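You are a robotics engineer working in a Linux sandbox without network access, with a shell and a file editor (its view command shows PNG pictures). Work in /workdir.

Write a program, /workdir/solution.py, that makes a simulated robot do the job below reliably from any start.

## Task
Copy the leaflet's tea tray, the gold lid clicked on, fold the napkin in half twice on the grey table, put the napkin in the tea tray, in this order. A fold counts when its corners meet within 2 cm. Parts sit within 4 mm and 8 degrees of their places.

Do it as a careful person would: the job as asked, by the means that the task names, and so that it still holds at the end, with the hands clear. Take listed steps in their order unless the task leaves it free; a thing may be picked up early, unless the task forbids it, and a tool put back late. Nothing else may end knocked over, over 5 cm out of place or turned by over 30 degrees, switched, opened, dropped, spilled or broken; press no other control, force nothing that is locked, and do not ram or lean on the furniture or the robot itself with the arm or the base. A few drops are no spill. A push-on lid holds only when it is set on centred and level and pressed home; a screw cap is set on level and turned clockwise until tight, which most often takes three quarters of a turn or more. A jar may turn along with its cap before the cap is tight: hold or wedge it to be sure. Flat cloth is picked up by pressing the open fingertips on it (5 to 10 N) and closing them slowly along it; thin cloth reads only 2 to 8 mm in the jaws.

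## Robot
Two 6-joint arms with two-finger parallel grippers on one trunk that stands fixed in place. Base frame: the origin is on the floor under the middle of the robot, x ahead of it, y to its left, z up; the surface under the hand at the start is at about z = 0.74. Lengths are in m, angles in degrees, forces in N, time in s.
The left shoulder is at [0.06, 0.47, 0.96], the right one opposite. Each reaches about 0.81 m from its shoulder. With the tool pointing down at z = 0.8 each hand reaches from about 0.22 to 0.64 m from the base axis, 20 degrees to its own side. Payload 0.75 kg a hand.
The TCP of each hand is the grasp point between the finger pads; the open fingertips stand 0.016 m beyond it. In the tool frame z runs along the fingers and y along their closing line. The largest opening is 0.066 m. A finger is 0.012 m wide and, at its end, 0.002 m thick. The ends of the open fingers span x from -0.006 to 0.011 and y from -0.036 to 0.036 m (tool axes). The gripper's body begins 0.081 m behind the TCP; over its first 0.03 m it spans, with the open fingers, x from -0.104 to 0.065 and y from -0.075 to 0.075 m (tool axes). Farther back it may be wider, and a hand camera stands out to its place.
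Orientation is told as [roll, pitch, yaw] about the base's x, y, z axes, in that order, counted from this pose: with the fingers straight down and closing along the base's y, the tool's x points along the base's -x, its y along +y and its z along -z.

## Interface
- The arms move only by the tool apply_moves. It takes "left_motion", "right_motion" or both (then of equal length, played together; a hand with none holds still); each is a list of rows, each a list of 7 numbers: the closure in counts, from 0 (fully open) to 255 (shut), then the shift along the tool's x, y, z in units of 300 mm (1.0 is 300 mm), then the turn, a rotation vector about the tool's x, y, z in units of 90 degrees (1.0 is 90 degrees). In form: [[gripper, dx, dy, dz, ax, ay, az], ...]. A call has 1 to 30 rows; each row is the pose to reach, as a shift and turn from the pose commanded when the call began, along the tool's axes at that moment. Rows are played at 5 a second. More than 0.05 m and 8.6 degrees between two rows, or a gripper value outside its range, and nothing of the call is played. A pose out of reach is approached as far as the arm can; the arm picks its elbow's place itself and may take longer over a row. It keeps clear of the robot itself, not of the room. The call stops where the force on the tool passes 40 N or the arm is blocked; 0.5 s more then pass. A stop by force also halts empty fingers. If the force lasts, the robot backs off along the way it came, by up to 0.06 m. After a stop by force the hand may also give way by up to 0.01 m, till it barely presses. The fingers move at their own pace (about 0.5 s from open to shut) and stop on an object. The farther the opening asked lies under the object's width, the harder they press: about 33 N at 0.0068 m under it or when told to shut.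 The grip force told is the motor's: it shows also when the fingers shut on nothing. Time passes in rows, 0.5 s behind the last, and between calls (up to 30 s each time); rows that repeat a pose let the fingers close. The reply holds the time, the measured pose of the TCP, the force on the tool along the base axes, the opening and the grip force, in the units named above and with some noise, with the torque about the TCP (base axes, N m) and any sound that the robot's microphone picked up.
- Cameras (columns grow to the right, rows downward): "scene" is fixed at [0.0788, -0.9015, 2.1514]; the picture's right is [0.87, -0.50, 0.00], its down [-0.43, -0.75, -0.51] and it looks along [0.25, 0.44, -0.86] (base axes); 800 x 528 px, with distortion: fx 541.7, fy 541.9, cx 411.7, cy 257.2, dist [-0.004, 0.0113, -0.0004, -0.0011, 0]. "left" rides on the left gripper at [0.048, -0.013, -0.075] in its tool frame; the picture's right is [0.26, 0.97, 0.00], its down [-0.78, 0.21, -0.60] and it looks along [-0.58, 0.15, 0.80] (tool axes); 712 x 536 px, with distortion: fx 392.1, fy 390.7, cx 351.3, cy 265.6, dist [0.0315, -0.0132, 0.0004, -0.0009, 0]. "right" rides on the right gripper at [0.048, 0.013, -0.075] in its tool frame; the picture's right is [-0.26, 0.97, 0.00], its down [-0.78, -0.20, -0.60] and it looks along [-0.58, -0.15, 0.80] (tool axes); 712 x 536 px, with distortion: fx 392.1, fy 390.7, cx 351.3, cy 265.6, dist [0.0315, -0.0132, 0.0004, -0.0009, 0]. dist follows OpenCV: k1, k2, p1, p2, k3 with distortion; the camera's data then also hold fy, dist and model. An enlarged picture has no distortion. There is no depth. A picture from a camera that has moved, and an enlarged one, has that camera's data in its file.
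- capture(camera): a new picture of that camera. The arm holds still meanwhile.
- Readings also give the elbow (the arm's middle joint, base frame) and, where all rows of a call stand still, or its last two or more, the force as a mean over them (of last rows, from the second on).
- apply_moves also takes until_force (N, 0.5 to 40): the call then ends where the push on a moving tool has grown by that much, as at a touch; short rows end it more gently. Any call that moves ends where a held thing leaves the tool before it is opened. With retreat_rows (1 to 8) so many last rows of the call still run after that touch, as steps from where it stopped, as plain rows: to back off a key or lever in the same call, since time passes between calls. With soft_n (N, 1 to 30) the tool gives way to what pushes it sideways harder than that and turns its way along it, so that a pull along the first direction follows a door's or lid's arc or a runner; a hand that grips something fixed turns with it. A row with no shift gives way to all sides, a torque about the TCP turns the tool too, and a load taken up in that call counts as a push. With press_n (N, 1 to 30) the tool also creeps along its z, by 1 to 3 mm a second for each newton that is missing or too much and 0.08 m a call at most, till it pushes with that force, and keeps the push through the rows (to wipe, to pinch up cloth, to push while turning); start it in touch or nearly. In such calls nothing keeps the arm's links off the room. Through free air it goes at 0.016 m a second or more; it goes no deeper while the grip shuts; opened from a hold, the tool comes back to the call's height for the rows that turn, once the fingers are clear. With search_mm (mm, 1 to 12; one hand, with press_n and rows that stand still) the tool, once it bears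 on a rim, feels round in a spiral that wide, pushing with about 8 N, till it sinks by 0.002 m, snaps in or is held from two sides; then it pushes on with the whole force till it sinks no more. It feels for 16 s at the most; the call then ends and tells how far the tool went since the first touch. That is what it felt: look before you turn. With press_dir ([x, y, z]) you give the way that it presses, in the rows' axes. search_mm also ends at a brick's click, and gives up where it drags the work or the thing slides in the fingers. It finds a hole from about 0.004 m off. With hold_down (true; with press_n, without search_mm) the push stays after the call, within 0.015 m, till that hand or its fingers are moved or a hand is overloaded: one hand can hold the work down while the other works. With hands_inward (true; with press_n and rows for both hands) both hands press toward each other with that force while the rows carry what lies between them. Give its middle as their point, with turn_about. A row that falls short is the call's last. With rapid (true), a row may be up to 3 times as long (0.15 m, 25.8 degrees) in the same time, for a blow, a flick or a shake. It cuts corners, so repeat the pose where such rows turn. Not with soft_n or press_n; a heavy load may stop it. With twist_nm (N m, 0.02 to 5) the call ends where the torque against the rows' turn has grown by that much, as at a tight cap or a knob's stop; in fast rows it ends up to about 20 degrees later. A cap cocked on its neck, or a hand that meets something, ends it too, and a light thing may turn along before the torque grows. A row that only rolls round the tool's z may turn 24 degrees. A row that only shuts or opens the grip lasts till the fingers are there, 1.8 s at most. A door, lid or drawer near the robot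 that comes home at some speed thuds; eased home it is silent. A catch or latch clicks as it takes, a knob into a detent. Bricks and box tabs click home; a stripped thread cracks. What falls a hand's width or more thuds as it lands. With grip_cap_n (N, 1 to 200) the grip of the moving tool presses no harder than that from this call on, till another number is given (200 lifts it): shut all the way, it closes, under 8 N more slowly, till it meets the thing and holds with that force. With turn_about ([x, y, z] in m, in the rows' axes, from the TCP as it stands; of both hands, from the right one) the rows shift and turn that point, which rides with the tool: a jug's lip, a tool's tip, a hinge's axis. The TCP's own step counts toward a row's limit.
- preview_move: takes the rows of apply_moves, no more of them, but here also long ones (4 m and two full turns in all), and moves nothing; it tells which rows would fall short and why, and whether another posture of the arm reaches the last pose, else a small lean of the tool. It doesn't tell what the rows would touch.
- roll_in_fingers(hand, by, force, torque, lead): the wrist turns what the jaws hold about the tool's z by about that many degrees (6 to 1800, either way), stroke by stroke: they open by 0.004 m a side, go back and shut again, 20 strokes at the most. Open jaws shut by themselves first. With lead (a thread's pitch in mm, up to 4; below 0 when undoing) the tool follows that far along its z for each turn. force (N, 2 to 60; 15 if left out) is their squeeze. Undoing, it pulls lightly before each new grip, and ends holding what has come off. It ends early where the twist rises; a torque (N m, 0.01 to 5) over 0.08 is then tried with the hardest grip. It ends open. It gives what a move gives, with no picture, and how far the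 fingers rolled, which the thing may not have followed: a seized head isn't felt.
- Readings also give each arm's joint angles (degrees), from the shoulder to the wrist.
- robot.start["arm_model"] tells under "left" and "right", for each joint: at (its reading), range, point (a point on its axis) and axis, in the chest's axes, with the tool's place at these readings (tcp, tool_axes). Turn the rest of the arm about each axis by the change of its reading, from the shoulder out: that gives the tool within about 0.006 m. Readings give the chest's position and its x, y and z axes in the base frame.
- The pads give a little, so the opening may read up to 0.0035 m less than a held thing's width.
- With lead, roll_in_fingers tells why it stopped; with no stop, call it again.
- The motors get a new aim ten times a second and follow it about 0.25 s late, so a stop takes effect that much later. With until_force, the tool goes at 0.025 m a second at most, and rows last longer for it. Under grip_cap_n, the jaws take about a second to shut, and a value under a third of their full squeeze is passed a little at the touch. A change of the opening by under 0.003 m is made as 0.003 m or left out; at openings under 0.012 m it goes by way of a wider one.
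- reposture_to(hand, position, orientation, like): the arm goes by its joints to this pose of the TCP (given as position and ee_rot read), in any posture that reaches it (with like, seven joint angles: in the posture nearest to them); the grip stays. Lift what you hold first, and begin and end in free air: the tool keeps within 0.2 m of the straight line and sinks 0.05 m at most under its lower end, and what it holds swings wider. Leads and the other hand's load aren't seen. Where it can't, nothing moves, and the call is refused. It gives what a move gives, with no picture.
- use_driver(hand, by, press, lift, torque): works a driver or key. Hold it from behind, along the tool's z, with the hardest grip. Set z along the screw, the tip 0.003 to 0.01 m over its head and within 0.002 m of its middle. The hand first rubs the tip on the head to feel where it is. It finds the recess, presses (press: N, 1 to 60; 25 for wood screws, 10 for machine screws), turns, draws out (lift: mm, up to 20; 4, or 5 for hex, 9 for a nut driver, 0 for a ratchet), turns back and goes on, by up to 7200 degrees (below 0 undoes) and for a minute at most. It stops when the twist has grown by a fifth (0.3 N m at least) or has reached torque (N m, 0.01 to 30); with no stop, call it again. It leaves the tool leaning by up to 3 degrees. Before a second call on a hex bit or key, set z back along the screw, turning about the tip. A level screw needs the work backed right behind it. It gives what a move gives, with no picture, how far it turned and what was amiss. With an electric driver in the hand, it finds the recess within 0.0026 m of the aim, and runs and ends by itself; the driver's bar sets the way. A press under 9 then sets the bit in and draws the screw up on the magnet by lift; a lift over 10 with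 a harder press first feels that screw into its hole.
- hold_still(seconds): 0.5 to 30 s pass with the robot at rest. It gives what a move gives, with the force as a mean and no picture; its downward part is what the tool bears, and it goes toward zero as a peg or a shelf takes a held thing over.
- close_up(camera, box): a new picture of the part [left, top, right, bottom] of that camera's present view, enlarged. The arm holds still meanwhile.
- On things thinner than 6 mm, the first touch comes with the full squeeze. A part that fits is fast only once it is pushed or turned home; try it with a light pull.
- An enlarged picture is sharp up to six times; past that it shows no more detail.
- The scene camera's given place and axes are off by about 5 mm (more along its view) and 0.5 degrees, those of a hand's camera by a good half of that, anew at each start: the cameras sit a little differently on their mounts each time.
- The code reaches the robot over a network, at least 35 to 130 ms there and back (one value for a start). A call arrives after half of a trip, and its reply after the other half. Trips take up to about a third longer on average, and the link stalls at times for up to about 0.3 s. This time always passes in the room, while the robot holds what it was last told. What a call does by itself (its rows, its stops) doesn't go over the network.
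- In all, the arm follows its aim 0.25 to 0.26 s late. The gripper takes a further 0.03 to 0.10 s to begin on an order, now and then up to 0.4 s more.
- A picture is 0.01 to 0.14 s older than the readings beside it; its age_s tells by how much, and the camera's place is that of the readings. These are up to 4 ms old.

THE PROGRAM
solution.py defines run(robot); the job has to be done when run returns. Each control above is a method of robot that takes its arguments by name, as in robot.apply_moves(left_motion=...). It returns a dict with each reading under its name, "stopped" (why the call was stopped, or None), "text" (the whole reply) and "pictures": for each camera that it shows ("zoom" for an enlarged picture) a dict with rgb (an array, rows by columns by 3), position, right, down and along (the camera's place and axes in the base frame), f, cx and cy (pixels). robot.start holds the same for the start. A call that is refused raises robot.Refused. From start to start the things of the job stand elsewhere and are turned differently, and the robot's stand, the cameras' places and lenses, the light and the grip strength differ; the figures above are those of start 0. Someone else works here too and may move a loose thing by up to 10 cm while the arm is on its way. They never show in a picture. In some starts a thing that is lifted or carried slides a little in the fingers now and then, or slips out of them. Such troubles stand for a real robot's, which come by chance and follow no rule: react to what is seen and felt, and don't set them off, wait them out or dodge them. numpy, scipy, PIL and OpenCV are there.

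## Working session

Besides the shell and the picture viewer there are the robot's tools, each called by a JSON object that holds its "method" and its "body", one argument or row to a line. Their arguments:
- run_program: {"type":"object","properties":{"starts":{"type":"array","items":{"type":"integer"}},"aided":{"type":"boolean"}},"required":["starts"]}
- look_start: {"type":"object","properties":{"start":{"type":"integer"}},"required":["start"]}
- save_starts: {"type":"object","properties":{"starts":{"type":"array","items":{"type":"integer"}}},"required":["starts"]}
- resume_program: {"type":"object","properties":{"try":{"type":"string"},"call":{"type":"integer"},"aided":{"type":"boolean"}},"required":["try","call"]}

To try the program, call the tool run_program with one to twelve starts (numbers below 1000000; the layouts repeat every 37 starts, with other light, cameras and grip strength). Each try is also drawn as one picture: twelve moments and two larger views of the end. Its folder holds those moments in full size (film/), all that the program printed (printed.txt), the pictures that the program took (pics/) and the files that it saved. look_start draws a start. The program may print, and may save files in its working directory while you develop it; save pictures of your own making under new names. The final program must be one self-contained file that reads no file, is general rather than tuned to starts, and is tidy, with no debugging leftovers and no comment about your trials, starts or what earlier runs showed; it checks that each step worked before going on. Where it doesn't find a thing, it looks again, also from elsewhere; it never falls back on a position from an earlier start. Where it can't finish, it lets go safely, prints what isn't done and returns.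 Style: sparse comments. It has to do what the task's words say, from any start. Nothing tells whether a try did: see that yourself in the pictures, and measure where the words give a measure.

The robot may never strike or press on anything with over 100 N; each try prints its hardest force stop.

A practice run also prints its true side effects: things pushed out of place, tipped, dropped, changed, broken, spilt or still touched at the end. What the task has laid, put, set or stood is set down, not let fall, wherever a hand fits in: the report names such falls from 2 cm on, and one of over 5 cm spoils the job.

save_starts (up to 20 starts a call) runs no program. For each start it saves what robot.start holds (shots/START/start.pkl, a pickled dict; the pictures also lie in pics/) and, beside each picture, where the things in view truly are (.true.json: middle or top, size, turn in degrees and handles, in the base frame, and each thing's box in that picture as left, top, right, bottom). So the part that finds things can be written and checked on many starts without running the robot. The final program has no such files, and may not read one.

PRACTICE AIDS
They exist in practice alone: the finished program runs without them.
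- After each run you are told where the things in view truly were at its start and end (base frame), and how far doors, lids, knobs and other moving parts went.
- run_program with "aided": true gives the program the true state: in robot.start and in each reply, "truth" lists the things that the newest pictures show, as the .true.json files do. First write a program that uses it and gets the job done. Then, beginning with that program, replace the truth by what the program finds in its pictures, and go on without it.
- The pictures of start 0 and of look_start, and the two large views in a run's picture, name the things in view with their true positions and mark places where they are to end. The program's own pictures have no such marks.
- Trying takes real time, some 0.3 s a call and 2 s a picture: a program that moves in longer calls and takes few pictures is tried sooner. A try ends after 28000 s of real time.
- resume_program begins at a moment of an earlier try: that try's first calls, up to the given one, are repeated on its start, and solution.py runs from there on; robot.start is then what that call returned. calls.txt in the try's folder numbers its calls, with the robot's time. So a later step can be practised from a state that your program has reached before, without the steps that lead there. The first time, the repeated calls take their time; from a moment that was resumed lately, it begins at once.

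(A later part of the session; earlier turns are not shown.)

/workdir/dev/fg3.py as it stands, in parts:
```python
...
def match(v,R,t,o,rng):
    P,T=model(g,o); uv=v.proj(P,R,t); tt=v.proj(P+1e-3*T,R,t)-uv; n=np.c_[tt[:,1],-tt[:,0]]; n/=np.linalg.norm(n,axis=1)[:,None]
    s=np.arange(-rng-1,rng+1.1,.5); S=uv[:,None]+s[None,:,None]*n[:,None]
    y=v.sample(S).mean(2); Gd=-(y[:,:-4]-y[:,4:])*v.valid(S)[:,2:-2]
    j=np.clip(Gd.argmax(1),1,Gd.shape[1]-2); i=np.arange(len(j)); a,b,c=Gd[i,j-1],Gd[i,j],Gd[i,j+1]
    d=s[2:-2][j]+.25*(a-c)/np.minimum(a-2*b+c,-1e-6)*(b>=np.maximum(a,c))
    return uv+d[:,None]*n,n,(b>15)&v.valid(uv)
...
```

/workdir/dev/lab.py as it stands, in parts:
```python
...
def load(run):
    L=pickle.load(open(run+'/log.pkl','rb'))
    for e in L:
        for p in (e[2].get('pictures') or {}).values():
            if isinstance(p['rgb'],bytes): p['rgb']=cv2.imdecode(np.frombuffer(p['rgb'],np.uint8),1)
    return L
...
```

```bash
cd /workdir; for s in 160 234 197; do echo == $s; grep -E "PINCH|pressed|over|GAPS|STOP" runs/020_start$s/log.txt | cut -c1-175; done; for s in 49 86 123 271 12; do echo == $s; grep -E "FOLD|STOP|PINCH" runs/020_start$s/log.txt | cut -c1-175; done
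```

```text
== 160
[37 63]   over right off [0.8 0.5 3.8] roll -0.1 op 0.0518 [-3.8, -3.9, 1.1]
[37 63]   over left off [-0.1  1.   2.5] roll 0.0 op 0.0518 [-1.0, 1.0, 1.4]
[38 65]   pressed right off [ 1.  -0.3  1. ] roll -0.1 op 0.0518 [-1.7, -0.6, 21.0]
[38 65]   pressed left off [0.4 0.9 0.7] roll 0.1 op 0.0522 [0.2, -0.3, 21.1]
[39 73] PINCH right off [ 0.7 -0.   1. ] roll -0.0 op 0.0022 [0.5, 0.7, 24.7]
[39 73] PINCH left off [-0.5  0.7  0.3] roll -0.2 op 0.0061 [-0.2, -0.3, 21.7]
[44 77] 1 half GAPS [[204, -16, 0], [194, -17, 0], [-3, -343, 0], [-13, -344, 0]] open 0.62 top 0.843
[48 84] 1 hang GAPS [[-1, -21, -2], [-2, -18, 19], [-3, -344, 4], [-4, -341, 25]] open 0.1 top 0.923
[50 88] 1 laying GAPS [[13, -17, 0], [-11, -20, 0], [-2, -339, 0], [-26, -342, 0]] open 0.38 top 0.824
[53 91] 1 laid GAPS [[7, -21, 1], [-20, -18, 0], [-4, -344, 0], [-31, -341, -1]] open 0.5 top 0.766
[58 103] FOLD 1 GAPS [[8, -21, 1], [-19, -18, 0], [-4, -344, 0], [-31, -341, -1]] open 0.53 top 0.761
[70 125]   over right off [-0.9  0.8  4.3] roll 0.4 op 0.0518 [-1.8, -5.5, 2.2]
[70 125]   over left off [0.1 1.  1.5] roll 0.1 op 0.0518 [0.7, -1.1, 1.2]
[71 127]   pressed right off [-0.7 -0.4  0.3] roll 0.0 op 0.0518 [0.7, 4.4, 20.4]
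[71 127]   pressed left off [-1.   2.1 -2.8] roll 0.2 op 0.0518 [0.3, 0.8, 21.4]
[72 134] PINCH right off [ 1.6 -1.1  0.6] roll 0.2 op 0.0072 [1.6, 1.0, 21.4]
[72 134] PINCH left off [-2.9 -0.1 -2.8] roll 0.4 op 0.0068 [-0.5, -2.8, 21.7]
[78 139] 2 half GAPS [[-1, -22, 1], [-5, -3, 0], [-19, -207, 0], [-23, -188, -1]] open 0.31 top 0.857
[82 143]    call 82 STOPPED stopped in row 1 (left hand): the arm was blocked (arm near the other arm); the commanded pose is now the measured one
[84 144] 2 hang GAPS [[-5, -6, 20], [0, 0, 12], [-28, -41, -6], [-23, -35, -14]] open 0.11 top 0.952
[87 147] 2 laying GAPS [[-3, -6, 18], [3, 6, 10], [-32, -35, 0], [-26, -23, -8]] open 0.11 top 0.911
[91 148] 2 laid GAPS [[-3, -4, 22], [4, 1, 13], [-33, -35, -2], [-26, -30, -11]] open 0.11 top 0.915
[94 152]    call 94 STOPPED stopped in row 4 (left hand): the arm was blocked (arm near the other arm); the commanded pose is now the measured one
[100 161] FOLD 2 GAPS [[-1, -15, 1], [-8, 1, 1], [-31, -38, 0], [-38, -22, 0]] open 0.19 top 0.83
[108 174]   over right off [-4.4 -8.   4.1] roll -0.0 op 0.0562 [-4.4, -9.0, 1.1]
[109 176]   pressed right off [ -5.6 -11.6  -5.3] roll -0.5 op 0.0562 [2.6, 5.6, 18.9]
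[110 180] PINCH right off [  3.7 -17.5  -5.1] roll -0.5 op 0.004 [4.1, 3.3, 19.1]
[115 184] 3 half GAPS [[-9, -15, 1], [-8, 0, 1], [-23, -34, 0], [-22, -19, 0]] open 0.15 top 0.871
[121 197] 3 hang GAPS [[-9, 2, 5], [-9, -15, 0], [-75, 22, -19], [-75, 5, -24]] open 0.12 top 0.958
[123 201] 3 laying GAPS [[-7, 1, 1], [5, -7, 1], [-83, -4, 0], [-71, -12, 0]] open 0.15 top 0.86
[125 203] 3 laid GAPS [[-10, 0, 1], [0, -9, 1], [-86, -19, 0], [-76, -28, 0]] open 0.17 top 0.807
[130 209] END GAPS [[-11, 2, 1], [-2, -10, 0], [-84, -30, 0], [-75, -42, -1]] open 0.21 top 0.782
== 234
[34 56]   over right off [-0.3 -1.5  0.7] roll -0.1 op 0.054 [-1.0, -1.2, 2.2]
[34 56]   over left off [-0.2  0.3  1.8] roll 0.1 op 0.054 [0.5, 0.2, 2.0]
[35 58]   pressed right off [ 0.2 -1.5  0.2] roll -0.2 op 0.054 [-0.2, 0.2, 13.3]
[35 58]   pressed left off [-0.4  0.1  1.3] roll 0.0 op 0.054 [-0.4, 0.4, 14.2]
[36 67] PINCH right off [ 1.8 -1.   0.6] roll -0.4 op 0.0019 [2.0, 0.0, 15.6]
[36 67] PINCH left off [ 0.8 -0.7  1.1] roll 0.2 op 0.0031 [0.1, -0.6, 11.9]
[41 71] 1 half GAPS [[200, -6, 0], [201, -5, 0], [2, -345, 0], [3, -344, 0]] open 0.62 top 0.847
[45 78] 1 hang GAPS [[0, -8, -2], [13, -10, -1], [-20, -340, 0], [-7, -342, 1]] open 0.09 top 0.925
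[47 82] 1 laying GAPS [[15, -7, 0], [10, -7, 0], [7, -343, 0], [2, -343, 0]] open 0.4 top 0.827
[50 85] 1 laid GAPS [[9, -7, 1], [14, -7, 0], [-18, -343, 0], [-13, -343, -1]] open 0.5 top 0.77
[55 96] FOLD 1 GAPS [[9, -7, 1], [14, -7, 0], [-17, -343, 0], [-12, -343, -1]] open 0.54 top 0.757
[65 116]   over right off [-0.4 -0.6  2.9] roll -0.1 op 0.0538 [-0.4, -0.4, 1.8]
[65 116]   over left off [ 0.7 -0.7  2.9] roll -0.3 op 0.054 [-3.8, 4.5, 1.4]
[66 118]   pressed right off [-0.4 -1.2  0.3] roll -0.4 op 0.0538 [-0.5, -3.0, 11.9]
[66 118]   pressed left off [-0.5 -0.7 -2.3] roll -0.1 op 0.054 [0.4, -1.6, 11.5]
[67 127] PINCH right off [ 1.2 -0.8  0.3] roll -0.0 op 0.006 [0.1, -1.6, 11.6]
[67 127] PINCH left off [-1.5 -0.5 -2.1] roll 0.1 op 0.0036 [0.3, -0.7, 11.6]
[73 131] 2 half GAPS [[-1, -9, 1], [11, 2, 0], [6, -202, 0], [18, -191, -1]] open 0.32 top 0.846
[78 136]    call 78 STOPPED stopped in row 1 (left hand): the arm was blocked (arm near the other arm); the commanded pose is now the measured one
[79 136] 2 hang GAPS [[-5, 0, 5], [4, -2, 2], [-5, -21, 5], [4, -23, 2]] open 0.09 top 0.939
[81 138]    call 81 STOPPED stopped in row 1 (left hand): the arm was blocked (arm near the other arm); the commanded pose is now the measured one
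[82 138] 2 laying GAPS [[-4, 0, 5], [4, -2, 3], [-6, -17, 5], [2, -19, 3]] open 0.09 top 0.942
[85 144] 2 laid GAPS [[-20, 6, 0], [9, -1, 0], [-8, -19, 0], [21, -26, 0]] open 0.18 top 0.791
[93 159] FOLD 2 GAPS [[-21, 8, 0], [17, -4, 0], [1, -13, 0], [39, -25, 0]] open 0.19 top 0.788
[100 170]   over right off [0.6 0.5 3.3] roll -0.2 op 0.0557 [-3.2, -7.5, 1.7]
[101 172]   pressed right off [-0.4 -2.2 -5.8] roll -0.7 op 0.0554 [2.4, 7.7, 17.6]
[102 179] PINCH right off [ 8.1 -6.2 -6.3] roll -0.8 op 0.0065 [1.4, 0.6, 19.8]
[107 184] 3 half GAPS [[-21, 8, 0], [19, -5, 0], [1, -12, 0], [41, -25, 0]] open 0.18 top 0.847
[113 196] 3 hang GAPS [[-10, -2, 8], [2, -6, -7], [2, -1, 2], [14, -5, -13]] open 0.1 top 0.935
[115 200] 3 laying GAPS [[-23, 4, 1], [4, -16, 1], [-2, -2, 0], [25, -22, 0]] open 0.21 top 0.838
[117 202] 3 laid GAPS [[-19, 13, -1], [8, -9, 0], [21, 2, 0], [48, -20, 1]] open 0.25 top 0.787
[122 209] END GAPS [[-20, 11, -1], [10, 0, 0], [22, 4, 0], [52, -7, 1]] open 0.27 top 0.784
== 197
[35 58]   over right off [ 0.5 -0.6  2.2] roll -0.2 op 0.0539 [-3.9, -4.1, 1.8]
[35 58]   over left off [-0.5  1.9  2. ] roll -0.1 op 0.0539 [0.0, -0.5, 1.2]
[36 59]   pressed right off [ 0.7 -1.   0.1] roll -0.2 op 0.0539 [-1.0, 0.1, 22.8]
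[36 59]   pressed left off [-0.1  1.9  0.4] roll 0.1 op 0.0539 [-2.2, 1.4, 20.9]
[37 67] PINCH right off [ 1.8 -0.3  0.3] roll -0.2 op 0.0019 [-1.3, -0.3, 20.6]
[37 67] PINCH left off [1.6 1.6 0.7] roll 0.2 op 0.0071 [-0.5, 1.0, 22.0]
[42 71] 1 half GAPS [[206, -18, 0], [191, -19, 0], [-4, -343, 0], [-19, -344, 0]] open 0.61 top 0.843
[46 78] 1 hang GAPS [[16, -21, -4], [19, -24, 16], [-8, -339, 9], [-5, -342, 29]] open 0.11 top 0.922
[48 82] 1 laying GAPS [[27, -21, 0], [-5, -20, 0], [4, -343, 0], [-28, -342, 0]] open 0.4 top 0.824
[51 85] 1 laid GAPS [[15, -24, 0], [-15, -22, 0], [1, -344, 0], [-29, -342, 0]] open 0.51 top 0.767
[56 96] FOLD 1 GAPS [[14, -29, 0], [-25, -26, 0], [-1, -344, 0], [-40, -341, 0]] open 0.54 top 0.757
[66 114]   over left off [-0.  -1.4  3.7] roll -0.2 op 0.0539 [-2.6, 3.9, 0.9]
[67 116]   pressed left off [-0.9  0.5 -2.3] roll 0.1 op 0.0539 [0.6, -0.4, 16.8]
[68 124] PINCH left off [-3.1 -0.6 -2.4] roll 0.2 op 0.0074 [-0.2, -2.4, 18.7]
[73 128] 2 half GAPS [[2, -36, 0], [-13, -12, 1], [-9, -187, 0], [-24, -163, 1]] open 0.35 top 0.852
[78 139] 2 hang GAPS [[14, 4, 20], [5, 6, -1], [-6, 23, 1], [-15, 25, -20]] open 0.1 top 0.925
[80 143] 2 laying GAPS [[-12, 11, 1], [24, 3, 1], [-8, 70, -1], [28, 62, -1]] open 0.21 top 0.827
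[82 146] 2 laid GAPS [[-17, 11, 2], [25, 1, 0], [-12, 65, 0], [30, 55, -2]] open 0.24 top 0.777
[86 154] FOLD 2 GAPS [[-22, 14, 1], [26, 1, 0], [-11, 64, 0], [37, 51, -1]] open 0.26 top 0.776
[93 166]   over right off [ 0.4 -1.1  0.7] roll 0.0 op 0.0558 [1.3, 1.1, 0.4]
[94 167]   pressed right off [-0.7 -4.2 -6.6] roll -0.4 op 0.0555 [0.6, 0.5, 19.3]
[95 175] PINCH right off [ 5.  -7.8 -6.5] roll -0.4 op 0.0084 [2.0, 0.1, 19.2]
[100 179] 3 half GAPS [[-25, 18, 7], [27, 2, 1], [-13, 63, -1], [39, 47, -7]] open 0.19 top 0.846
[106 192] 3 hang GAPS [[-3, -26, 32], [4, -8, -10], [39, 3, 10], [46, 21, -32]] open 0.09 top 0.935
[108 196] 3 laying GAPS [[10, 26, 12], [15, -17, 1], [52, 40, -1], [57, -3, -12]] open 0.21 top 0.838
[110 198] 3 laid GAPS [[10, 29, 11], [14, -19, 1], [51, 33, -1], [55, -15, -11]] open 0.24 top 0.788
[115 204] END GAPS [[10, 31, 10], [14, -19, 1], [52, 34, -2], [56, -16, -11]] open 0.26 top 0.776
== 49
[35 70] PINCH right off [-0.8  3.8  6.7] roll -0.1 op 0.0066 [-0.4, 0.2, 19.2]
[35 70] PINCH left off [-0.  -0.8  2.2] roll -0.1 op 0.0037 [0.2, -0.6, 17.6]
[54 98] FOLD 1 GAPS [[6, -14, 1], [1, -4, 0], [-57, -340, 0], [-62, -330, -1]] open 0.51 top 0.769
[76 147] PINCH right off [  13.8 -115.9    5.1] roll -0.6 op 0.0022 [0.2, 2.9, 17.6]
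[76 147] PINCH left off [ 7.8 12.7 80.3] roll -0.0 op 0.0 [0.2, 1.3, -1.6]
[90 173] PINCH left off [  2.6  14.  221. ] roll 0.0 op 0.0 [-1.6, 1.9, -1.8]
[103 204] PINCH left off [  2.   16.2 309.3] roll 0.2 op 0.0 [3.3, -3.2, 0.7]
[128 258] FOLD 2 GAPS [[18, 3, 1], [-7, 113, -10], [78, -68, 10], [53, 42, -1]] open 0.26 top 0.786
[138 287] PINCH right off [   3.8 -125.6   -2.8] roll 6.2 op 0.0011 [3.5, 1.3, 14.9]
== 86
[38 70] PINCH right off [ 0.7 -1.3  0.6] roll 0.1 op 0.0041 [-1.0, -0.1, 16.6]
[38 70] PINCH left off [0.5 0.  0.9] roll -0.0 op 0.0031 [0.1, -0.6, 15.4]
[57 102] FOLD 1 GAPS [[5, -10, 1], [-1, -9, 0], [-4, -344, 0], [-10, -343, -1]] open 0.54 top 0.757
[69 125] PINCH left off [-3.4 -0.2 -2.1] roll -0.1 op 0.0102 [-1.0, 0.1, 12.6]
[87 161] FOLD 2 GAPS [[-53, -40, 15], [49, -18, 0], [-84, 11, 0], [18, 33, -15]] open 0.22 top 0.799
[97 180]    call 97 STOPPED stopped in row 7 (right hand): the held thing left the tool; the commanded pose is now the measured one
[98 182] PINCH right off [-3.  -7.  -2.6] roll -0.5 op 0.0027 [-3.4, -3.1, 0.4]
== 123
[39 75] PINCH right off [-0.  -0.5  0.6] roll 0.1 op 0.0048 [0.6, -0.1, 17.0]
[39 75] PINCH left off [0.6 0.3 0.6] roll -0.2 op 0.0045 [-0.2, 0.2, 15.9]
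[58 106] FOLD 1 GAPS [[8, -8, 1], [11, -8, 0], [-17, -343, 0], [-14, -343, -1]] open 0.54 top 0.758
[70 132] PINCH right off [ 0.4 -1.   0.2] roll -0.3 op 0.0021 [0.4, -1.8, 16.2]
[70 132] PINCH left off [-3.2 -0.5 -2.8] roll 0.3 op 0.002 [2.6, -2.2, 15.9]
[93 160] FOLD 2 GAPS [[45, 64, 0], [62, 133, -9], [11, -43, 9], [28, 26, 0]] open 0.31 top 0.782
[111 186] PINCH right off [-111.8  -29.6  389.1] roll 18.5 op 0.0 [0.2, 4.2, -1.9]
[136 250] PINCH right off [-294.8   48.   113.1] roll 48.2 op 0.0 [-0.5, -1.6, -0.4]
[146 274] PINCH right off [-121.6  -85.2   32.3] roll 24.6 op 0.0 [1.6, 3.4, -1.0]
== 271
[38 66] PINCH right off [ 1.3 -1.  -0.1] roll 0.1 op 0.002 [-1.9, -1.6, 21.7]
[38 66] PINCH left off [-1.4  0.7  0. ] roll -0.4 op 0.002 [-1.0, 0.3, 23.1]
[55 88]    call 55 STOPPED stopped in row 5 (right hand): the force on the tool passed its limit at 40 N (the readings are from after the stop) (hand on the robot's body); the
    b.park(R); b.park(L); mid=np.array([xe+.07,y0]); zoom_at(robot,at(mid,.75),.16); gaps(robot,'FOLD 1'); nap(robot,'  ')
== 12
[36 69] PINCH right off [ 2.6 -0.5  0.7] roll 0.1 op 0.0029 [0.1, 0.1, 16.5]
[36 69] PINCH left off [-0.9  0.5  0.8] roll -0.3 op 0.0041 [-0.8, 0.9, 16.0]
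[55 98] FOLD 1 GAPS [[7, -10, 1], [-2, -11, 0], [1, -343, 0], [-8, -344, -1]] open 0.55 top 0.757
[65 125] PINCH left off [-1.3 -0.6 -2.1] roll 0.3 op 0.0061 [-0.5, -0.1, 13.3]
[83 156] FOLD 2 GAPS [[-69, -173, 18], [62, -8, 1], [-145, -138, 0], [-14, 27, -17]] open 0.24 top 0.8
[91 177] PINCH right off [ 3.8 -5.9 -6.7] roll -0.0 op 0.0029 [2.8, 1.7, 18.1]
```

```bash
cd /workdir && python dev/pk.py dev/n021.jpg 7 280 - 020_160:1-200:z 020_234:1-200:z 020_197:1-200:z 020_12:1-200:z 020_86:1-200:z 020_49:1-200:z 020_123:1-200:z
```

```text
49
```

View /workdir/dev/n021.jpg

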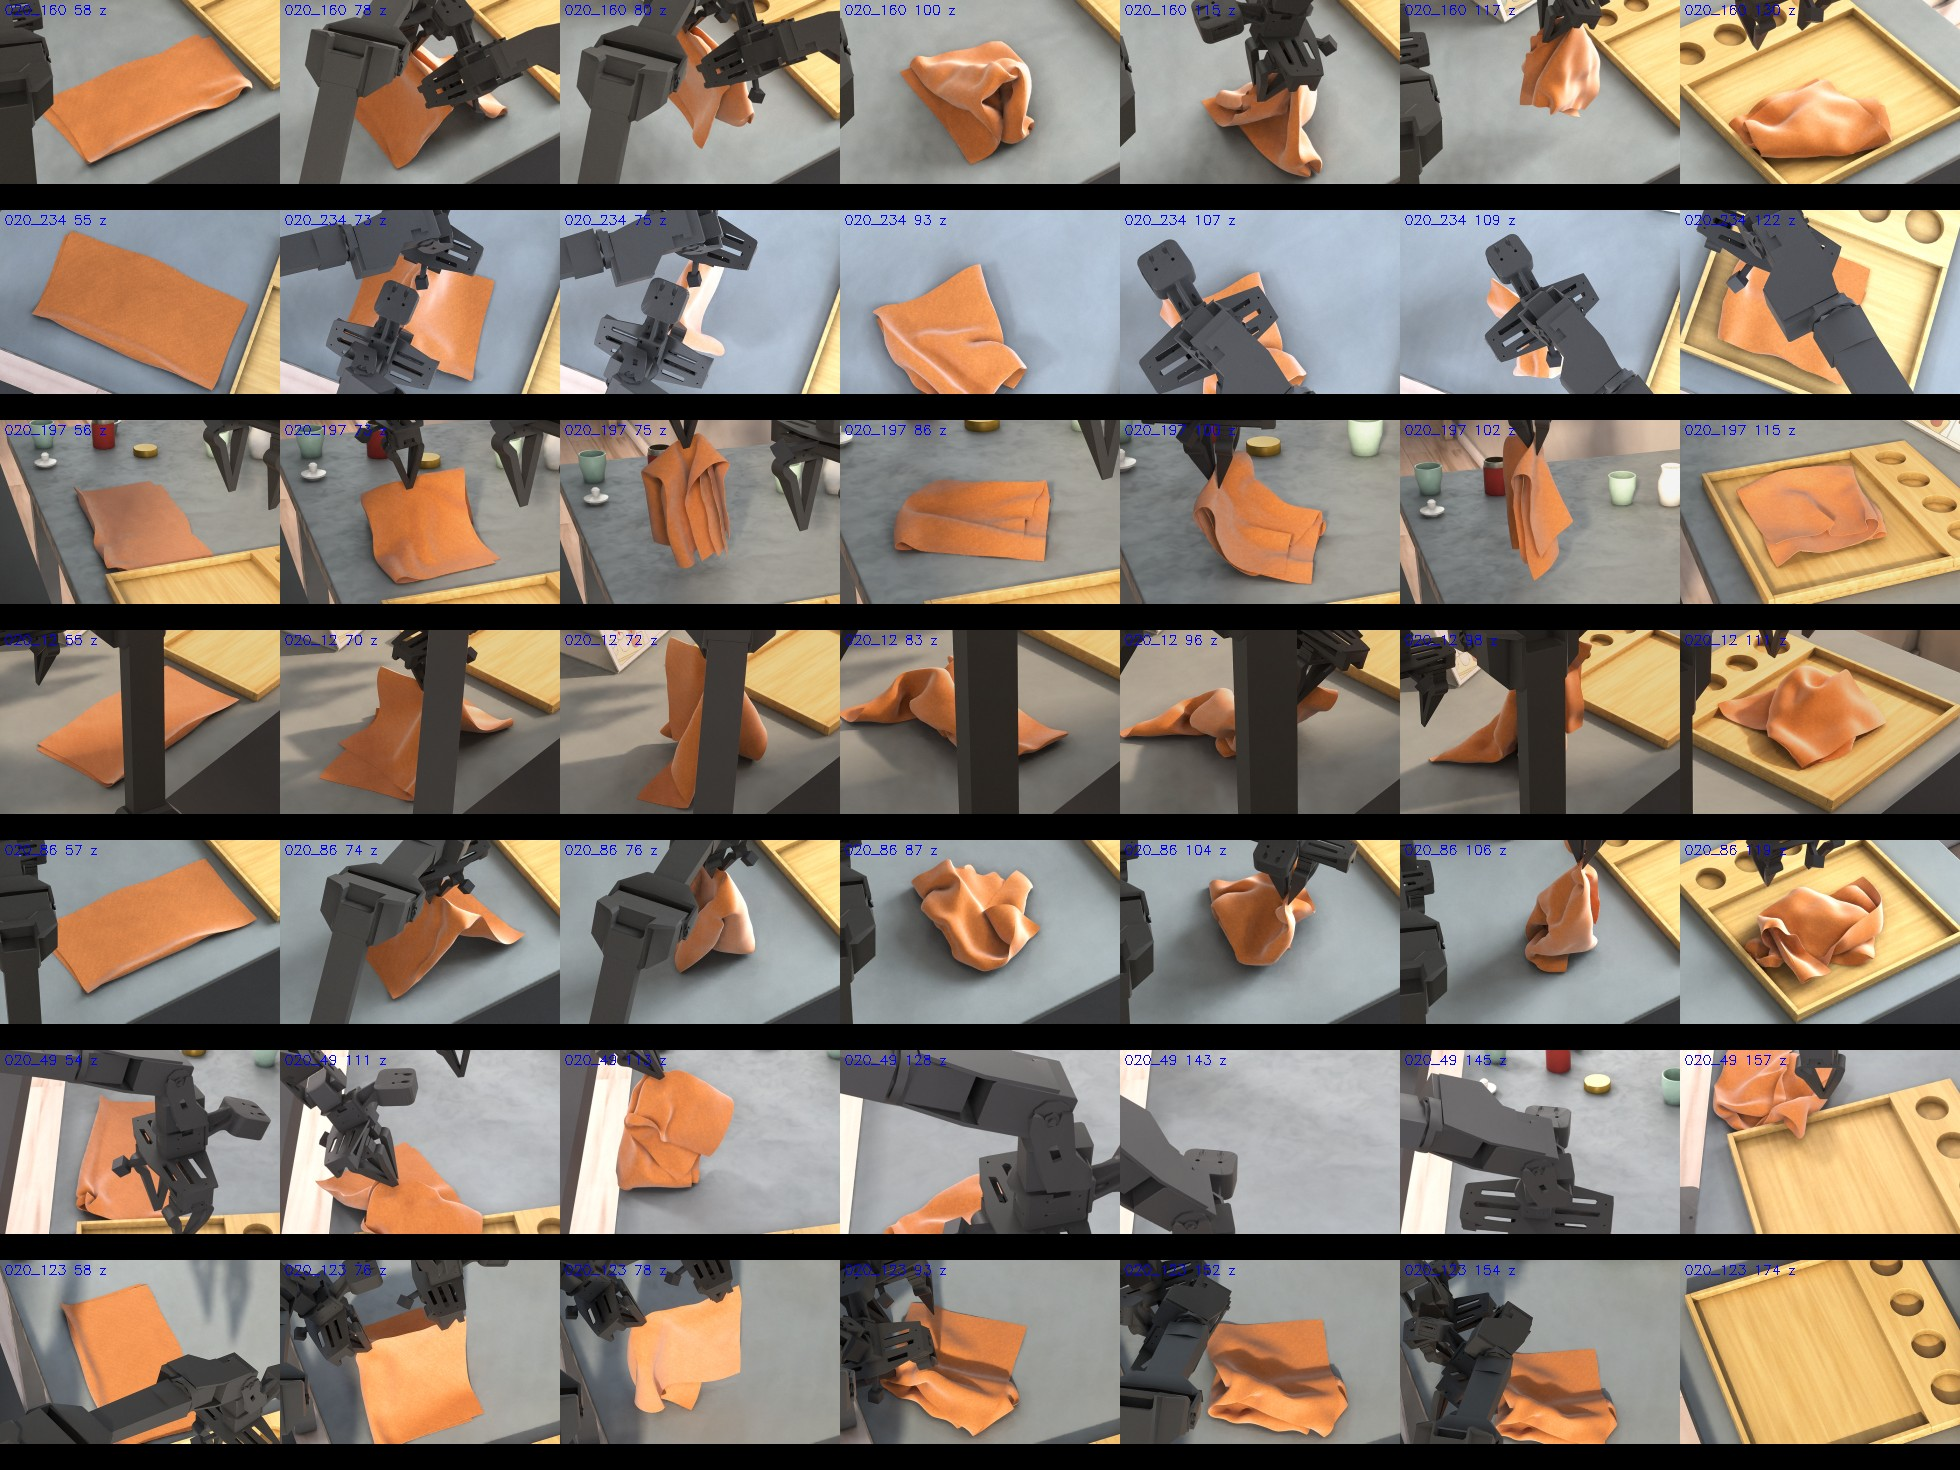

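```bash
cd /workdir && sed -n '/FOLD 1/,/FOLD 2/p' runs/020_start123/log.txt | cut -c1-190 | grep -v "over\|lifted"; sed -n '/1 laid/,/PINCH/p' runs/020_start49/log.txt | cut -c1-190 | head -24; python dev/pk.py dev/n022.jpg 4 480 - 020_123:58-93 020_234:68-75
```

```text
[58 106] FOLD 1 GAPS [[8, -8, 1], [11, -8, 0], [-17, -343, 0], [-14, -343, -1]] open 0.54 top 0.758
[58 106]    [[468, 239, 741], [451, -104, 741], [462, -112, 741], [476, 231, 742]] 0.54 0.758 {}
[58 106]   view right (0.36, 45, np.float64(0.031094856786880124))
[61 114]   view left (0.42, 30, np.float64(0.04428588708413291))
[63 116] corners [[298.0, -102.0], [464.0, -106.0], [476.0, 232.0], [312.0, 234.0]] unseen 0
[69 128]   pressed right off [-0.8  0.5  0.4] roll -0.0 op 0.0512 [1.0, 4.5, 15.1]
[69 128]   pressed left off [-1.6  1.1 -2.6] roll 0.2 op 0.0519 [-0.8, 1.8, 14.5]
[70 132] PINCH right off [ 0.4 -1.   0.2] roll -0.3 op 0.0021 [0.4, -1.8, 16.2]
[70 132] PINCH left off [-3.2 -0.5 -2.8] roll 0.3 op 0.002 [2.6, -2.2, 15.9]
[71 132]   pinched [[451, 234, 741], [446, -95, 741], [460, -93, 741], [469, 212, 741]] 0.49 0.761 {}
[74 136]   half right tips [327.0, 64.0, 829.0] open 0.002 F [-0.8, 0.7, -1.8] roll 0.1
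[75 136]   half left tips [441.0, 63.0, 830.0] open 0.002 F [0.7, -0.9, -2.5] roll -0.0
[76 136] 2 half GAPS [[24, -28, 0], [21, 7, 0], [-4, -244, 0], [-7, -209, 0]] open 0.37 top 0.847
[82 147] 2 hang GAPS [[87, 64, 13], [72, 98, 17], [32, -26, 0], [17, 8, 4]] open 0.12 top 0.926
[82 147]    [[462, 15, 741], [494, -11, 741], [566, 87, 758], [549, 79, 754]] 0.12 0.926 {}
[84 152] 2 laying GAPS [[55, 51, -1], [51, 110, 0], [27, -34, -1], [23, 25, 0]] open 0.25 top 0.826
[86 154]   laid right tips [312.0, 36.0, 753.0] open 0.002 F [-0.7, -3.3, 2.7] roll -19.5
[87 154]   laid left tips [349.0, 143.0, 753.0] open 0.002 F [1.4, -0.6, 1.8] roll -19.7
[87 154] 2 laid GAPS [[48, 54, 0], [50, 121, 0], [18, -43, 0], [20, 24, 0]] open 0.31 top 0.776
[93 160] FOLD 2 GAPS [[45, 64, 0], [62, 133, -9], [11, -43, 9], [28, 26, 0]] open 0.31 top 0.782
[49 87] 1 laid GAPS [[9, -13, 1], [0, -11, 0], [-23, -343, 0], [-32, -341, -1]] open 0.47 top 0.77
[54 98] FOLD 1 GAPS [[6, -14, 1], [1, -4, 0], [-57, -340, 0], [-62, -330, -1]] open 0.51 top 0.769
[54 98]    [[467, 209, 741], [410, -131, 741], [411, -135, 741], [473, 195, 742]] 0.51 0.769 {}
[54 98]   view right (0.36, -45, np.float64(0.02449245435205839))
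[57 105]   view left (0.42, 30, np.float64(0.03358363119965873))
[59 108] corners [[280.0, -100.0], [414.0, -128.0], [460.0, 214.0], [304.0, 224.0]] unseen 0
[67 125]   over right off [ 30.3 -59.2   6.4] roll -0.1 op 0.0539 [-3.3, -4.5, 8.0]
[67 125]   over left off [-1.   1.4  5.8] roll 0.2 op 0.0539 [3.2, -4.5, -1.6]
[68 126]   pressed right off [  51.7 -109.7    5.4] roll 0.5 op 0.0541 [-0.8, 9.2, 21.5]
[68 126]   pressed left off [-3.6 11.3 -0.2] roll 1.3 op 0.0541 [3.1, -3.1, 4.9]
[74 139]   over right off [ 11.5 -63.    8. ] roll -0.6 op 0.0539 [-0.4, -4.8, 2.1]
[74 139]   over left off [10.8 -1.2 60. ] roll -1.9 op 0.0539 [-4.3, 3.6, 1.3]
[75 141]   pressed right off [  12.9 -111.1    5.6] roll 0.1 op 0.055 [0.9, 6.3, 16.8]
[75 141]   pressed left off [ 8.5  9.7 79. ] roll -0.7 op 0.0539 [4.0, -5.8, -2.0]
[76 147] PINCH right off [  13.8 -115.9    5.1] roll -0.6 op 0.0022 [0.2, 2.9, 17.6]
20
```

View /workdir/dev/n022.jpg

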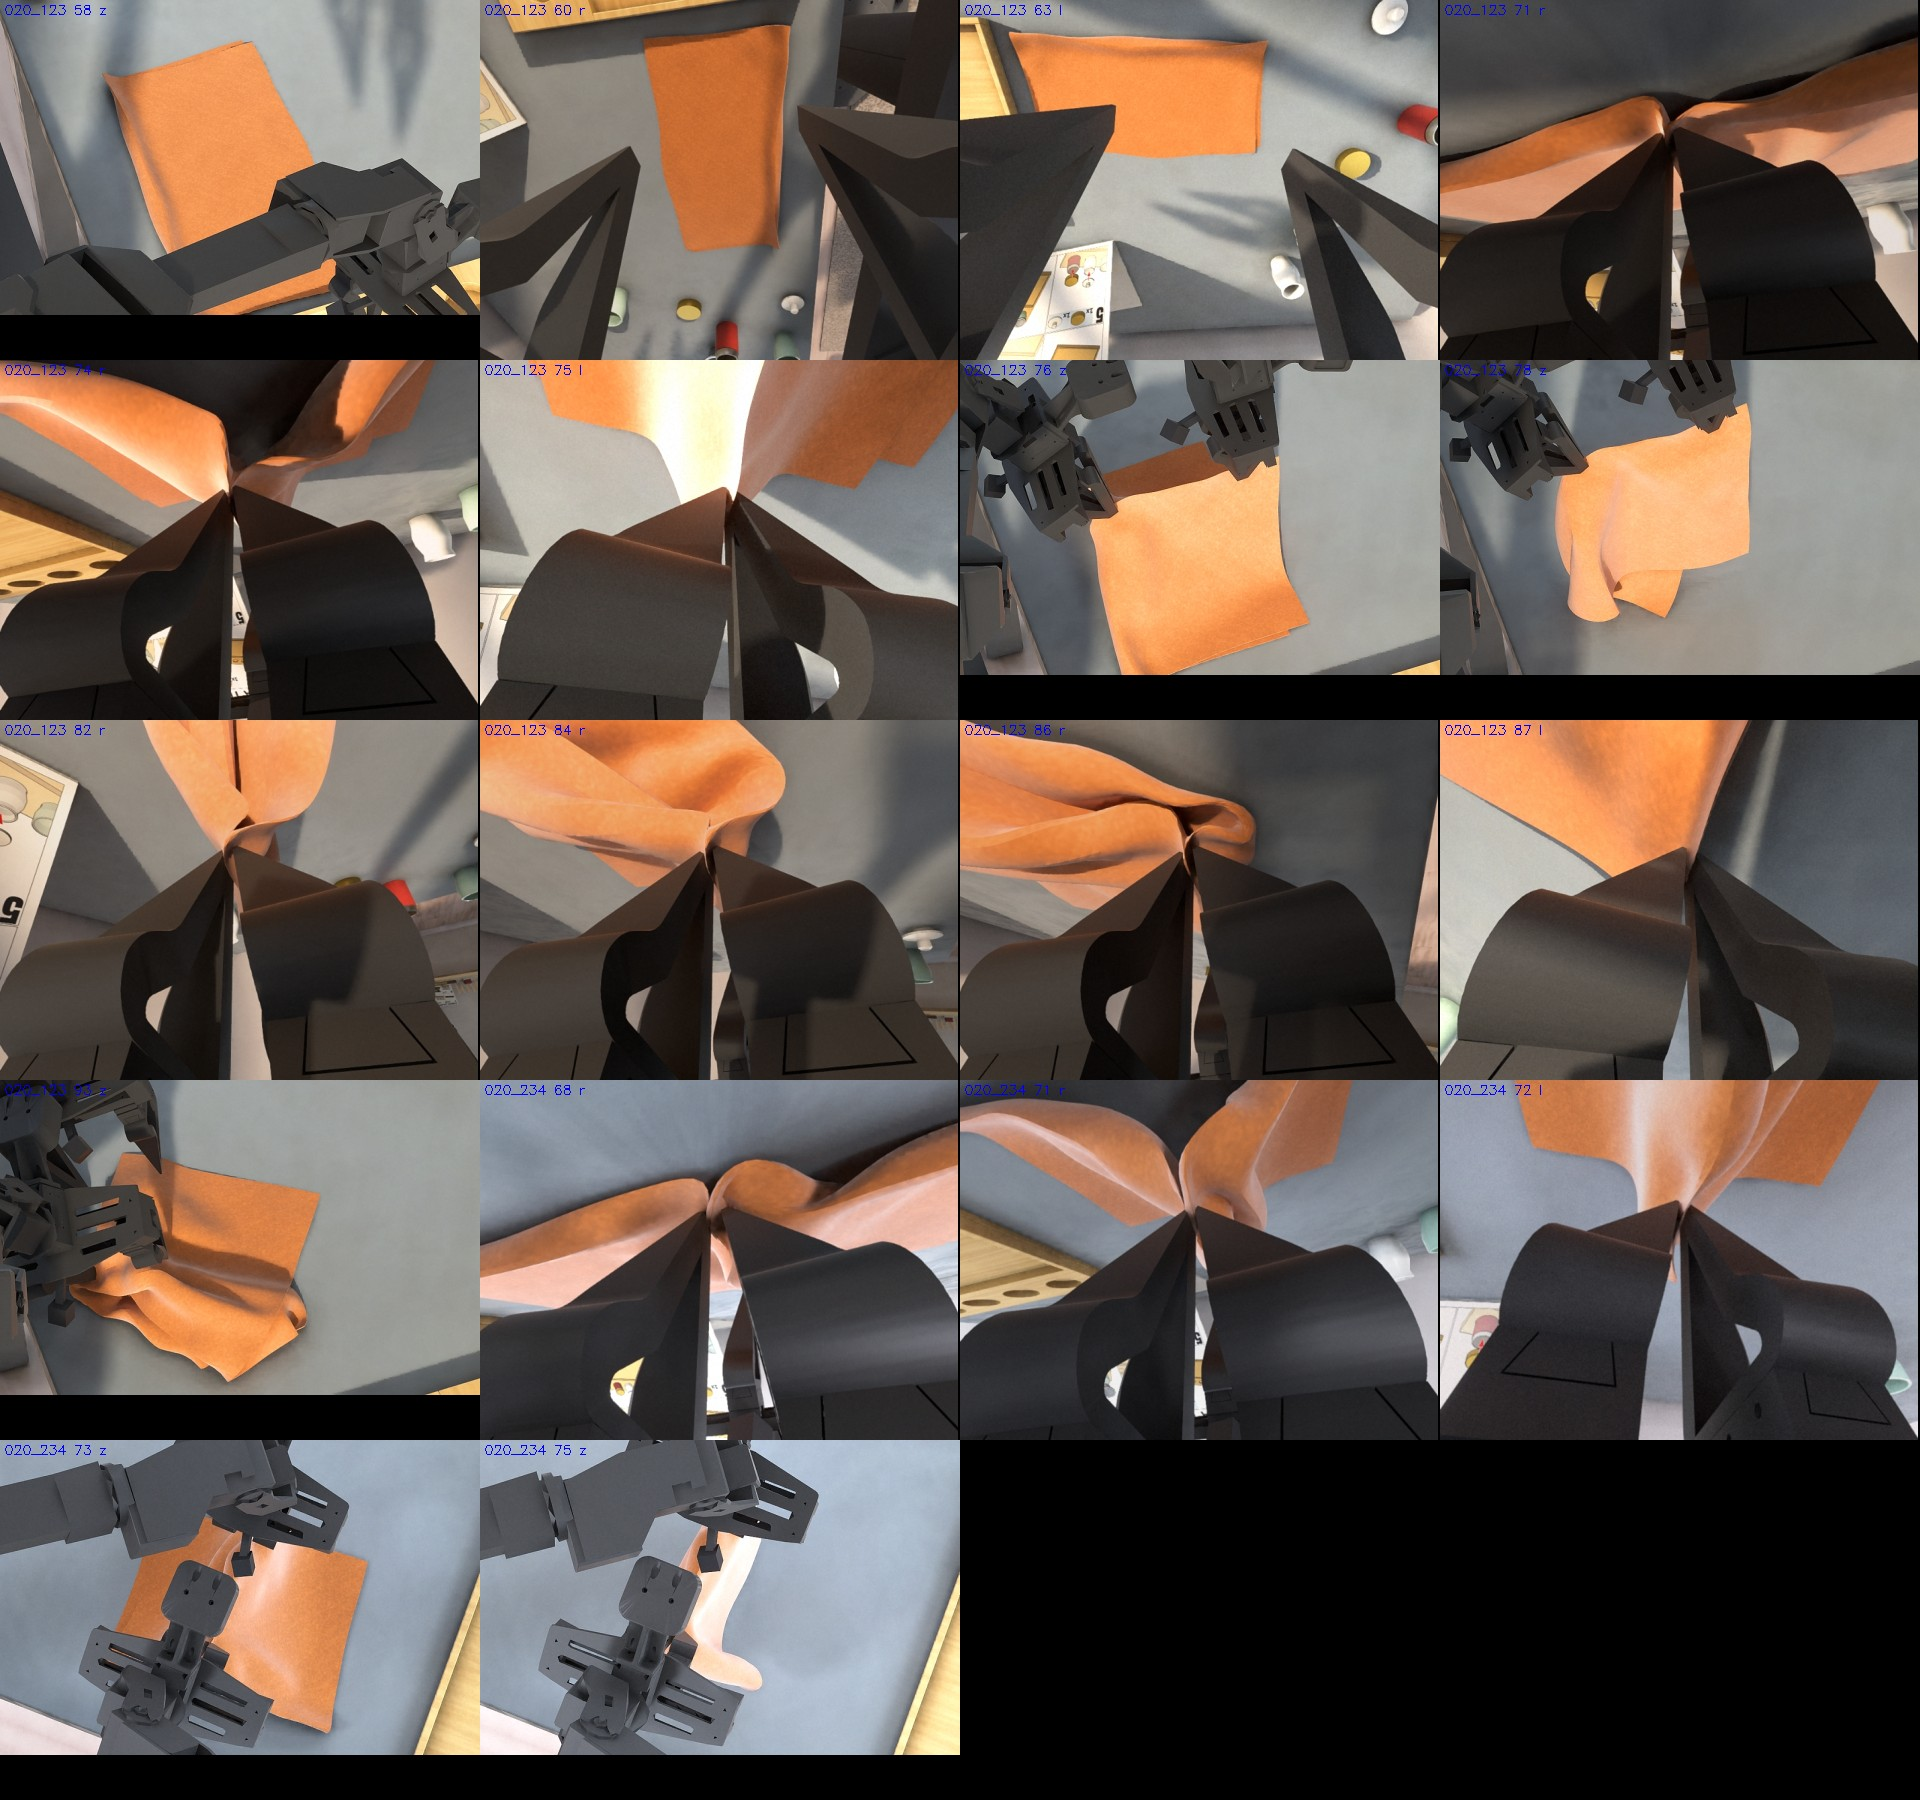

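```bash
cd /workdir && for s in 020_start160 020_start197 020_start234 020_start123 020_start86 020_start12 019_start234 019_start12; do echo == $s; sed -n '/FOLD 1/,/2 hang/p' runs/$s/log.txt | grep -E "^\S+ \S+ +\[\[|pinched|PINCH|2 half|2 hang" | cut -c1-150; done
```

```text
== 020_start160
[58 103]    [[468, 237, 741], [464, -107, 741], [445, -125, 741], [476, 216, 742]] 0.53 0.761 {}
[72 134] PINCH right off [ 1.6 -1.1  0.6] roll 0.2 op 0.0072 [1.6, 1.0, 21.4]
[72 134] PINCH left off [-2.9 -0.1 -2.8] roll 0.4 op 0.0068 [-0.5, -2.8, 21.7]
[73 134]   pinched [[474, 211, 741], [463, -89, 741], [450, -97, 742], [481, 186, 742]] 0.45 0.77 {}
[78 139] 2 half GAPS [[-1, -22, 1], [-5, -3, 0], [-19, -207, 0], [-23, -188, -1]] open 0.31 top 0.857
[84 144] 2 hang GAPS [[-5, -6, 20], [0, 0, 12], [-28, -41, -6], [-23, -35, -14]] open 0.11 top 0.952
== 020_start197
[56 96]    [[462, 241, 741], [461, -103, 741], [436, -129, 741], [476, 212, 741]] 0.54 0.757 {}
[68 124] PINCH left off [-3.1 -0.6 -2.4] roll 0.2 op 0.0074 [-0.2, -2.4, 18.7]
[69 124]   pinched [[480, 204, 741], [461, -89, 741], [436, -108, 741], [488, 169, 741]] 0.45 0.786 {}
[73 128] 2 half GAPS [[2, -36, 0], [-13, -12, 1], [-9, -187, 0], [-24, -163, 1]] open 0.35 top 0.852
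[78 139] 2 hang GAPS [[14, 4, 20], [5, 6, -1], [-6, 23, 1], [-15, 25, -20]] open 0.1 top 0.925
== 020_start234
[55 96]    [[466, 237, 741], [449, -106, 741], [463, -113, 741], [475, 230, 742]] 0.54 0.757 {}
[67 127] PINCH right off [ 1.2 -0.8  0.3] roll -0.0 op 0.006 [0.1, -1.6, 11.6]
[67 127] PINCH left off [-1.5 -0.5 -2.1] roll 0.1 op 0.0036 [0.3, -0.7, 11.6]
[68 127]   pinched [[459, 215, 741], [452, -88, 741], [464, -91, 741], [459, 203, 742]] 0.45 0.762 {}
[73 131] 2 half GAPS [[-1, -9, 1], [11, 2, 0], [6, -202, 0], [18, -191, -1]] open 0.32 top 0.846
[79 136] 2 hang GAPS [[-5, 0, 5], [4, -2, 2], [-5, -21, 5], [4, -23, 2]] open 0.09 top 0.939
== 020_start123
[58 106]    [[468, 239, 741], [451, -104, 741], [462, -112, 741], [476, 231, 742]] 0.54 0.758 {}
[70 132] PINCH right off [ 0.4 -1.   0.2] roll -0.3 op 0.0021 [0.4, -1.8, 16.2]
[70 132] PINCH left off [-3.2 -0.5 -2.8] roll 0.3 op 0.002 [2.6, -2.2, 15.9]
[71 132]   pinched [[451, 234, 741], [446, -95, 741], [460, -93, 741], [469, 212, 741]] 0.49 0.761 {}
[76 136] 2 half GAPS [[24, -28, 0], [21, 7, 0], [-4, -244, 0], [-7, -209, 0]] open 0.37 top 0.847
[82 147] 2 hang GAPS [[87, 64, 13], [72, 98, 17], [32, -26, 0], [17, 8, 4]] open 0.12 top 0.926
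== 020_start86
[57 102]    [[473, 242, 741], [469, -102, 741], [468, -111, 741], [478, 232, 742]] 0.54 0.757 {}
[69 125] PINCH left off [-3.4 -0.2 -2.1] roll -0.1 op 0.0102 [-1.0, 0.1, 12.6]
[70 125]   pinched [[470, 223, 741], [466, -85, 741], [464, -93, 741], [477, 208, 742]] 0.46 0.779 {}
[74 129] 2 half GAPS [[6, -19, 0], [0, -4, 1], [-1, -202, 0], [-7, -187, 1]] open 0.32 top 0.851
[79 141] 2 hang GAPS [[46, -22, 18], [60, -21, 0], [-75, 3, 0], [-61, 4, -18]] open 0.17 top 0.929
== 020_start12
[55 98]    [[469, 240, 741], [470, -103, 741], [468, -114, 741], [476, 230, 742]] 0.55 0.757 {}
[65 125] PINCH left off [-1.3 -0.6 -2.1] roll 0.3 op 0.0061 [-0.5, -0.1, 13.3]
[66 125]   pinched [[454, 240, 741], [466, -87, 741], [465, -95, 741], [465, 211, 742]] 0.48 0.777 {}
[70 130] 2 half GAPS [[36, -80, 0], [11, 38, 0], [22, -323, 0], [-3, -205, 0]] open 0.41 top 0.849
[75 141] 2 hang GAPS [[2, -177, -1], [127, -25, 2], [-133, -143, 0], [-8, 9, 3]] open 0.18 top 0.927
== 019_start234
[56 93]    [[469, 210, 741], [459, -134, 741], [462, -135, 756], [475, 200, 742]] 0.52 0.769 {}
[67 123] PINCH right off [2.3 2.9 0.7] open 0.0029
[67 123] PINCH left off [-1.5  0.2 -2.5] open 0.0101
[74 129] 2 half GAPS [[15, -24, 0], [8, -2, 1], [-6, -216, 0], [-13, -194, 1]] open 0.34 top 0.849
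== 019_start12
[54 97]    [[474, 207, 741], [452, -135, 741], [447, -135, 758], [480, 191, 742]] 0.51 0.765 {}
[67 128] PINCH right off [8.9 5.3 0.4] open 0.0014
[67 128] PINCH left off [  3.5 -10.2  -2.3] open 0.0026
[74 134] 2 half GAPS [[-1, -21, 0], [-2, -8, 0], [-33, -195, 0], [-34, -182, 0]] open 0.33 top 0.855
[80 146] 2 hang GAPS [[-17, -18, 15], [3, 3, -4], [1, -6, 5], [21, 15, -14]] open 0.09 top 0.912
```

```bash
cd /workdir && cat > dev/tx.py <<'E'
import sys,pickle,re
L=pickle.load(open('/workdir/runs/%s/log.pkl'%sys.argv[1].replace('_','_start'),'rb'))
lo,hi=map(int,sys.argv[2].split('-'))
for name,kw,d,l in L:
    if lo<=d.get('n',-1)<=hi and name not in('capture','close_up','start','mark'):
        t=[x for x in d['text'].split('\n') if not re.match(r'\s*(left|right|chest|time)[ _:]',x)]
        if len(sys.argv)>3 or len(t)>1 or d['stopped']: print(d['n'],name,{k:len(v) for k,v in kw.items() if 'motion' in k},d['right_position'],d['left_position'],' | '.join(t)[:420])
E
python dev/tx.py 020_49 44-68 a; python dev/tx.py 020_123 86-100 a;  python dev/tx.py 020_271 48-56 a
```

```text
45 apply_moves {'right_motion': 17, 'left_motion': 17} [0.3861, -0.0796, 0.8206] [0.3929, 0.2067, 0.8285] 
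47 apply_moves {'right_motion': 10, 'left_motion': 10} [0.3193, -0.078, 0.7649] [0.3261, 0.2078, 0.7703] 
50 apply_moves {'right_motion': 1, 'left_motion': 1} [0.3176, -0.0793, 0.7634] [0.3251, 0.208, 0.7694] 
51 apply_moves {'right_motion': 12, 'left_motion': 12} [0.2883, -0.0793, 0.8102] [0.2936, 0.2065, 0.8163] 
52 apply_moves {'right_motion': 14} [0.4169, -0.3392, 0.9445] [0.2942, 0.2057, 0.817] 
53 apply_moves {'left_motion': 14} [0.4174, -0.3393, 0.9448] [0.4249, 0.3259, 0.9496] 
55 apply_moves {'right_motion': 13} [0.3296, -0.0224, 0.9999] [0.4257, 0.326, 0.9498] 
57 apply_moves {'right_motion': 13} [0.4168, -0.3381, 0.9445] [0.4261, 0.326, 0.95] 
58 apply_moves {'left_motion': 10} [0.4167, -0.3385, 0.9445] [0.3574, 0.1201, 1.0688] 
60 apply_moves {'left_motion': 11} [0.4164, -0.3387, 0.9447] [0.4162, 0.0388, 0.8148] 
61 apply_moves {'right_motion': 15} [0.3355, -0.0334, 0.842] [0.416, 0.0383, 0.8148] 
62 apply_moves {'right_motion': 13, 'left_motion': 13} [0.3315, -0.0329, 0.7972] [0.414, 0.0402, 0.7671] 
63 apply_moves {'right_motion': 11} [0.2791, 0.0008, 0.767] [0.4139, 0.0404, 0.7666] 
64 apply_moves {'right_motion': 10} [0.3386, -0.006, 0.7631] [0.4138, 0.0405, 0.7661] 
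65 apply_moves {'left_motion': 1} [0.3387, -0.006, 0.7631] [0.4155, 0.0384, 0.7663] 
66 apply_moves {'left_motion': 1} [0.3387, -0.006, 0.7631] [0.4144, 0.0405, 0.7658] 
67 apply_moves {'right_motion': 28, 'left_motion': 28} [0.344, -0.0056, 0.7632] [0.4145, 0.0407, 0.766] 
68 apply_moves {'right_motion': 6, 'left_motion': 6} [0.365, -0.0567, 0.7622] [0.4122, 0.0503, 0.7598] 
88 apply_moves {'right_motion': 1, 'left_motion': 1} [0.3038, 0.0312, 0.7679] [0.3428, 0.1444, 0.7672] 
89 apply_moves {'right_motion': 12, 'left_motion': 12} [0.2898, 0.0365, 0.7704] [0.3242, 0.1517, 0.7736] 
90 apply_moves {'right_motion': 10, 'left_motion': 10} [0.2994, 0.0304, 0.7754] [0.3346, 0.1546, 0.7754] 
91 apply_moves {'right_motion': 17} [0.3182, 0.0664, 0.7762] [0.3344, 0.1547, 0.7752] 
92 apply_moves {'left_motion': 23} [0.3183, 0.0665, 0.7762] [0.3343, 0.1547, 0.7752] 
94 apply_moves {'right_motion': 26} [0.3186, 0.0677, 0.7764] [0.3342, 0.1547, 0.7751] 
96 apply_moves {'right_motion': 24} [0.3186, 0.0678, 0.7764] [0.3341, 0.1547, 0.775] 
98 apply_moves {'right_motion': 30} [0.317, 0.0681, 0.7744] [0.3339, 0.1548, 0.7748] 
99 apply_moves {'right_motion': 7} [0.3203, 0.0763, 0.7713] [0.3337, 0.1548, 0.7747] 
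100 apply_moves {'right_motion': 26} [0.3376, 0.0567, 0.7814] [0.3336, 0.1548, 0.7745] 
48 apply_moves {'right_motion': 16, 'left_motion': 16} [0.3722, -0.0899, 0.8261] [0.3779, 0.224, 0.8289] 
50 apply_moves {'right_motion': 14, 'left_motion': 14} [0.3127, -0.0891, 0.7692] [0.3062, 0.2283, 0.7659] 
53 apply_moves {'right_motion': 1, 'left_motion': 1} [0.3117, -0.0896, 0.768] [0.3062, 0.2281, 0.766] 
54 apply_moves {'right_motion': 18, 'left_motion': 18} [0.2856, -0.0903, 0.7732] [0.2854, 0.23, 0.7713] 
55 apply_moves {'right_motion': 19} [0.2944, -0.0925, 0.7766] [0.2853, 0.2305, 0.771] stops so far: 1, the hardest at 40 N | stopped in row 5 (right hand): the force on the tool passed its limit at 40 N (the readings are from after the stop) (hand on the robot's body); the commanded pose is now the measured one
```

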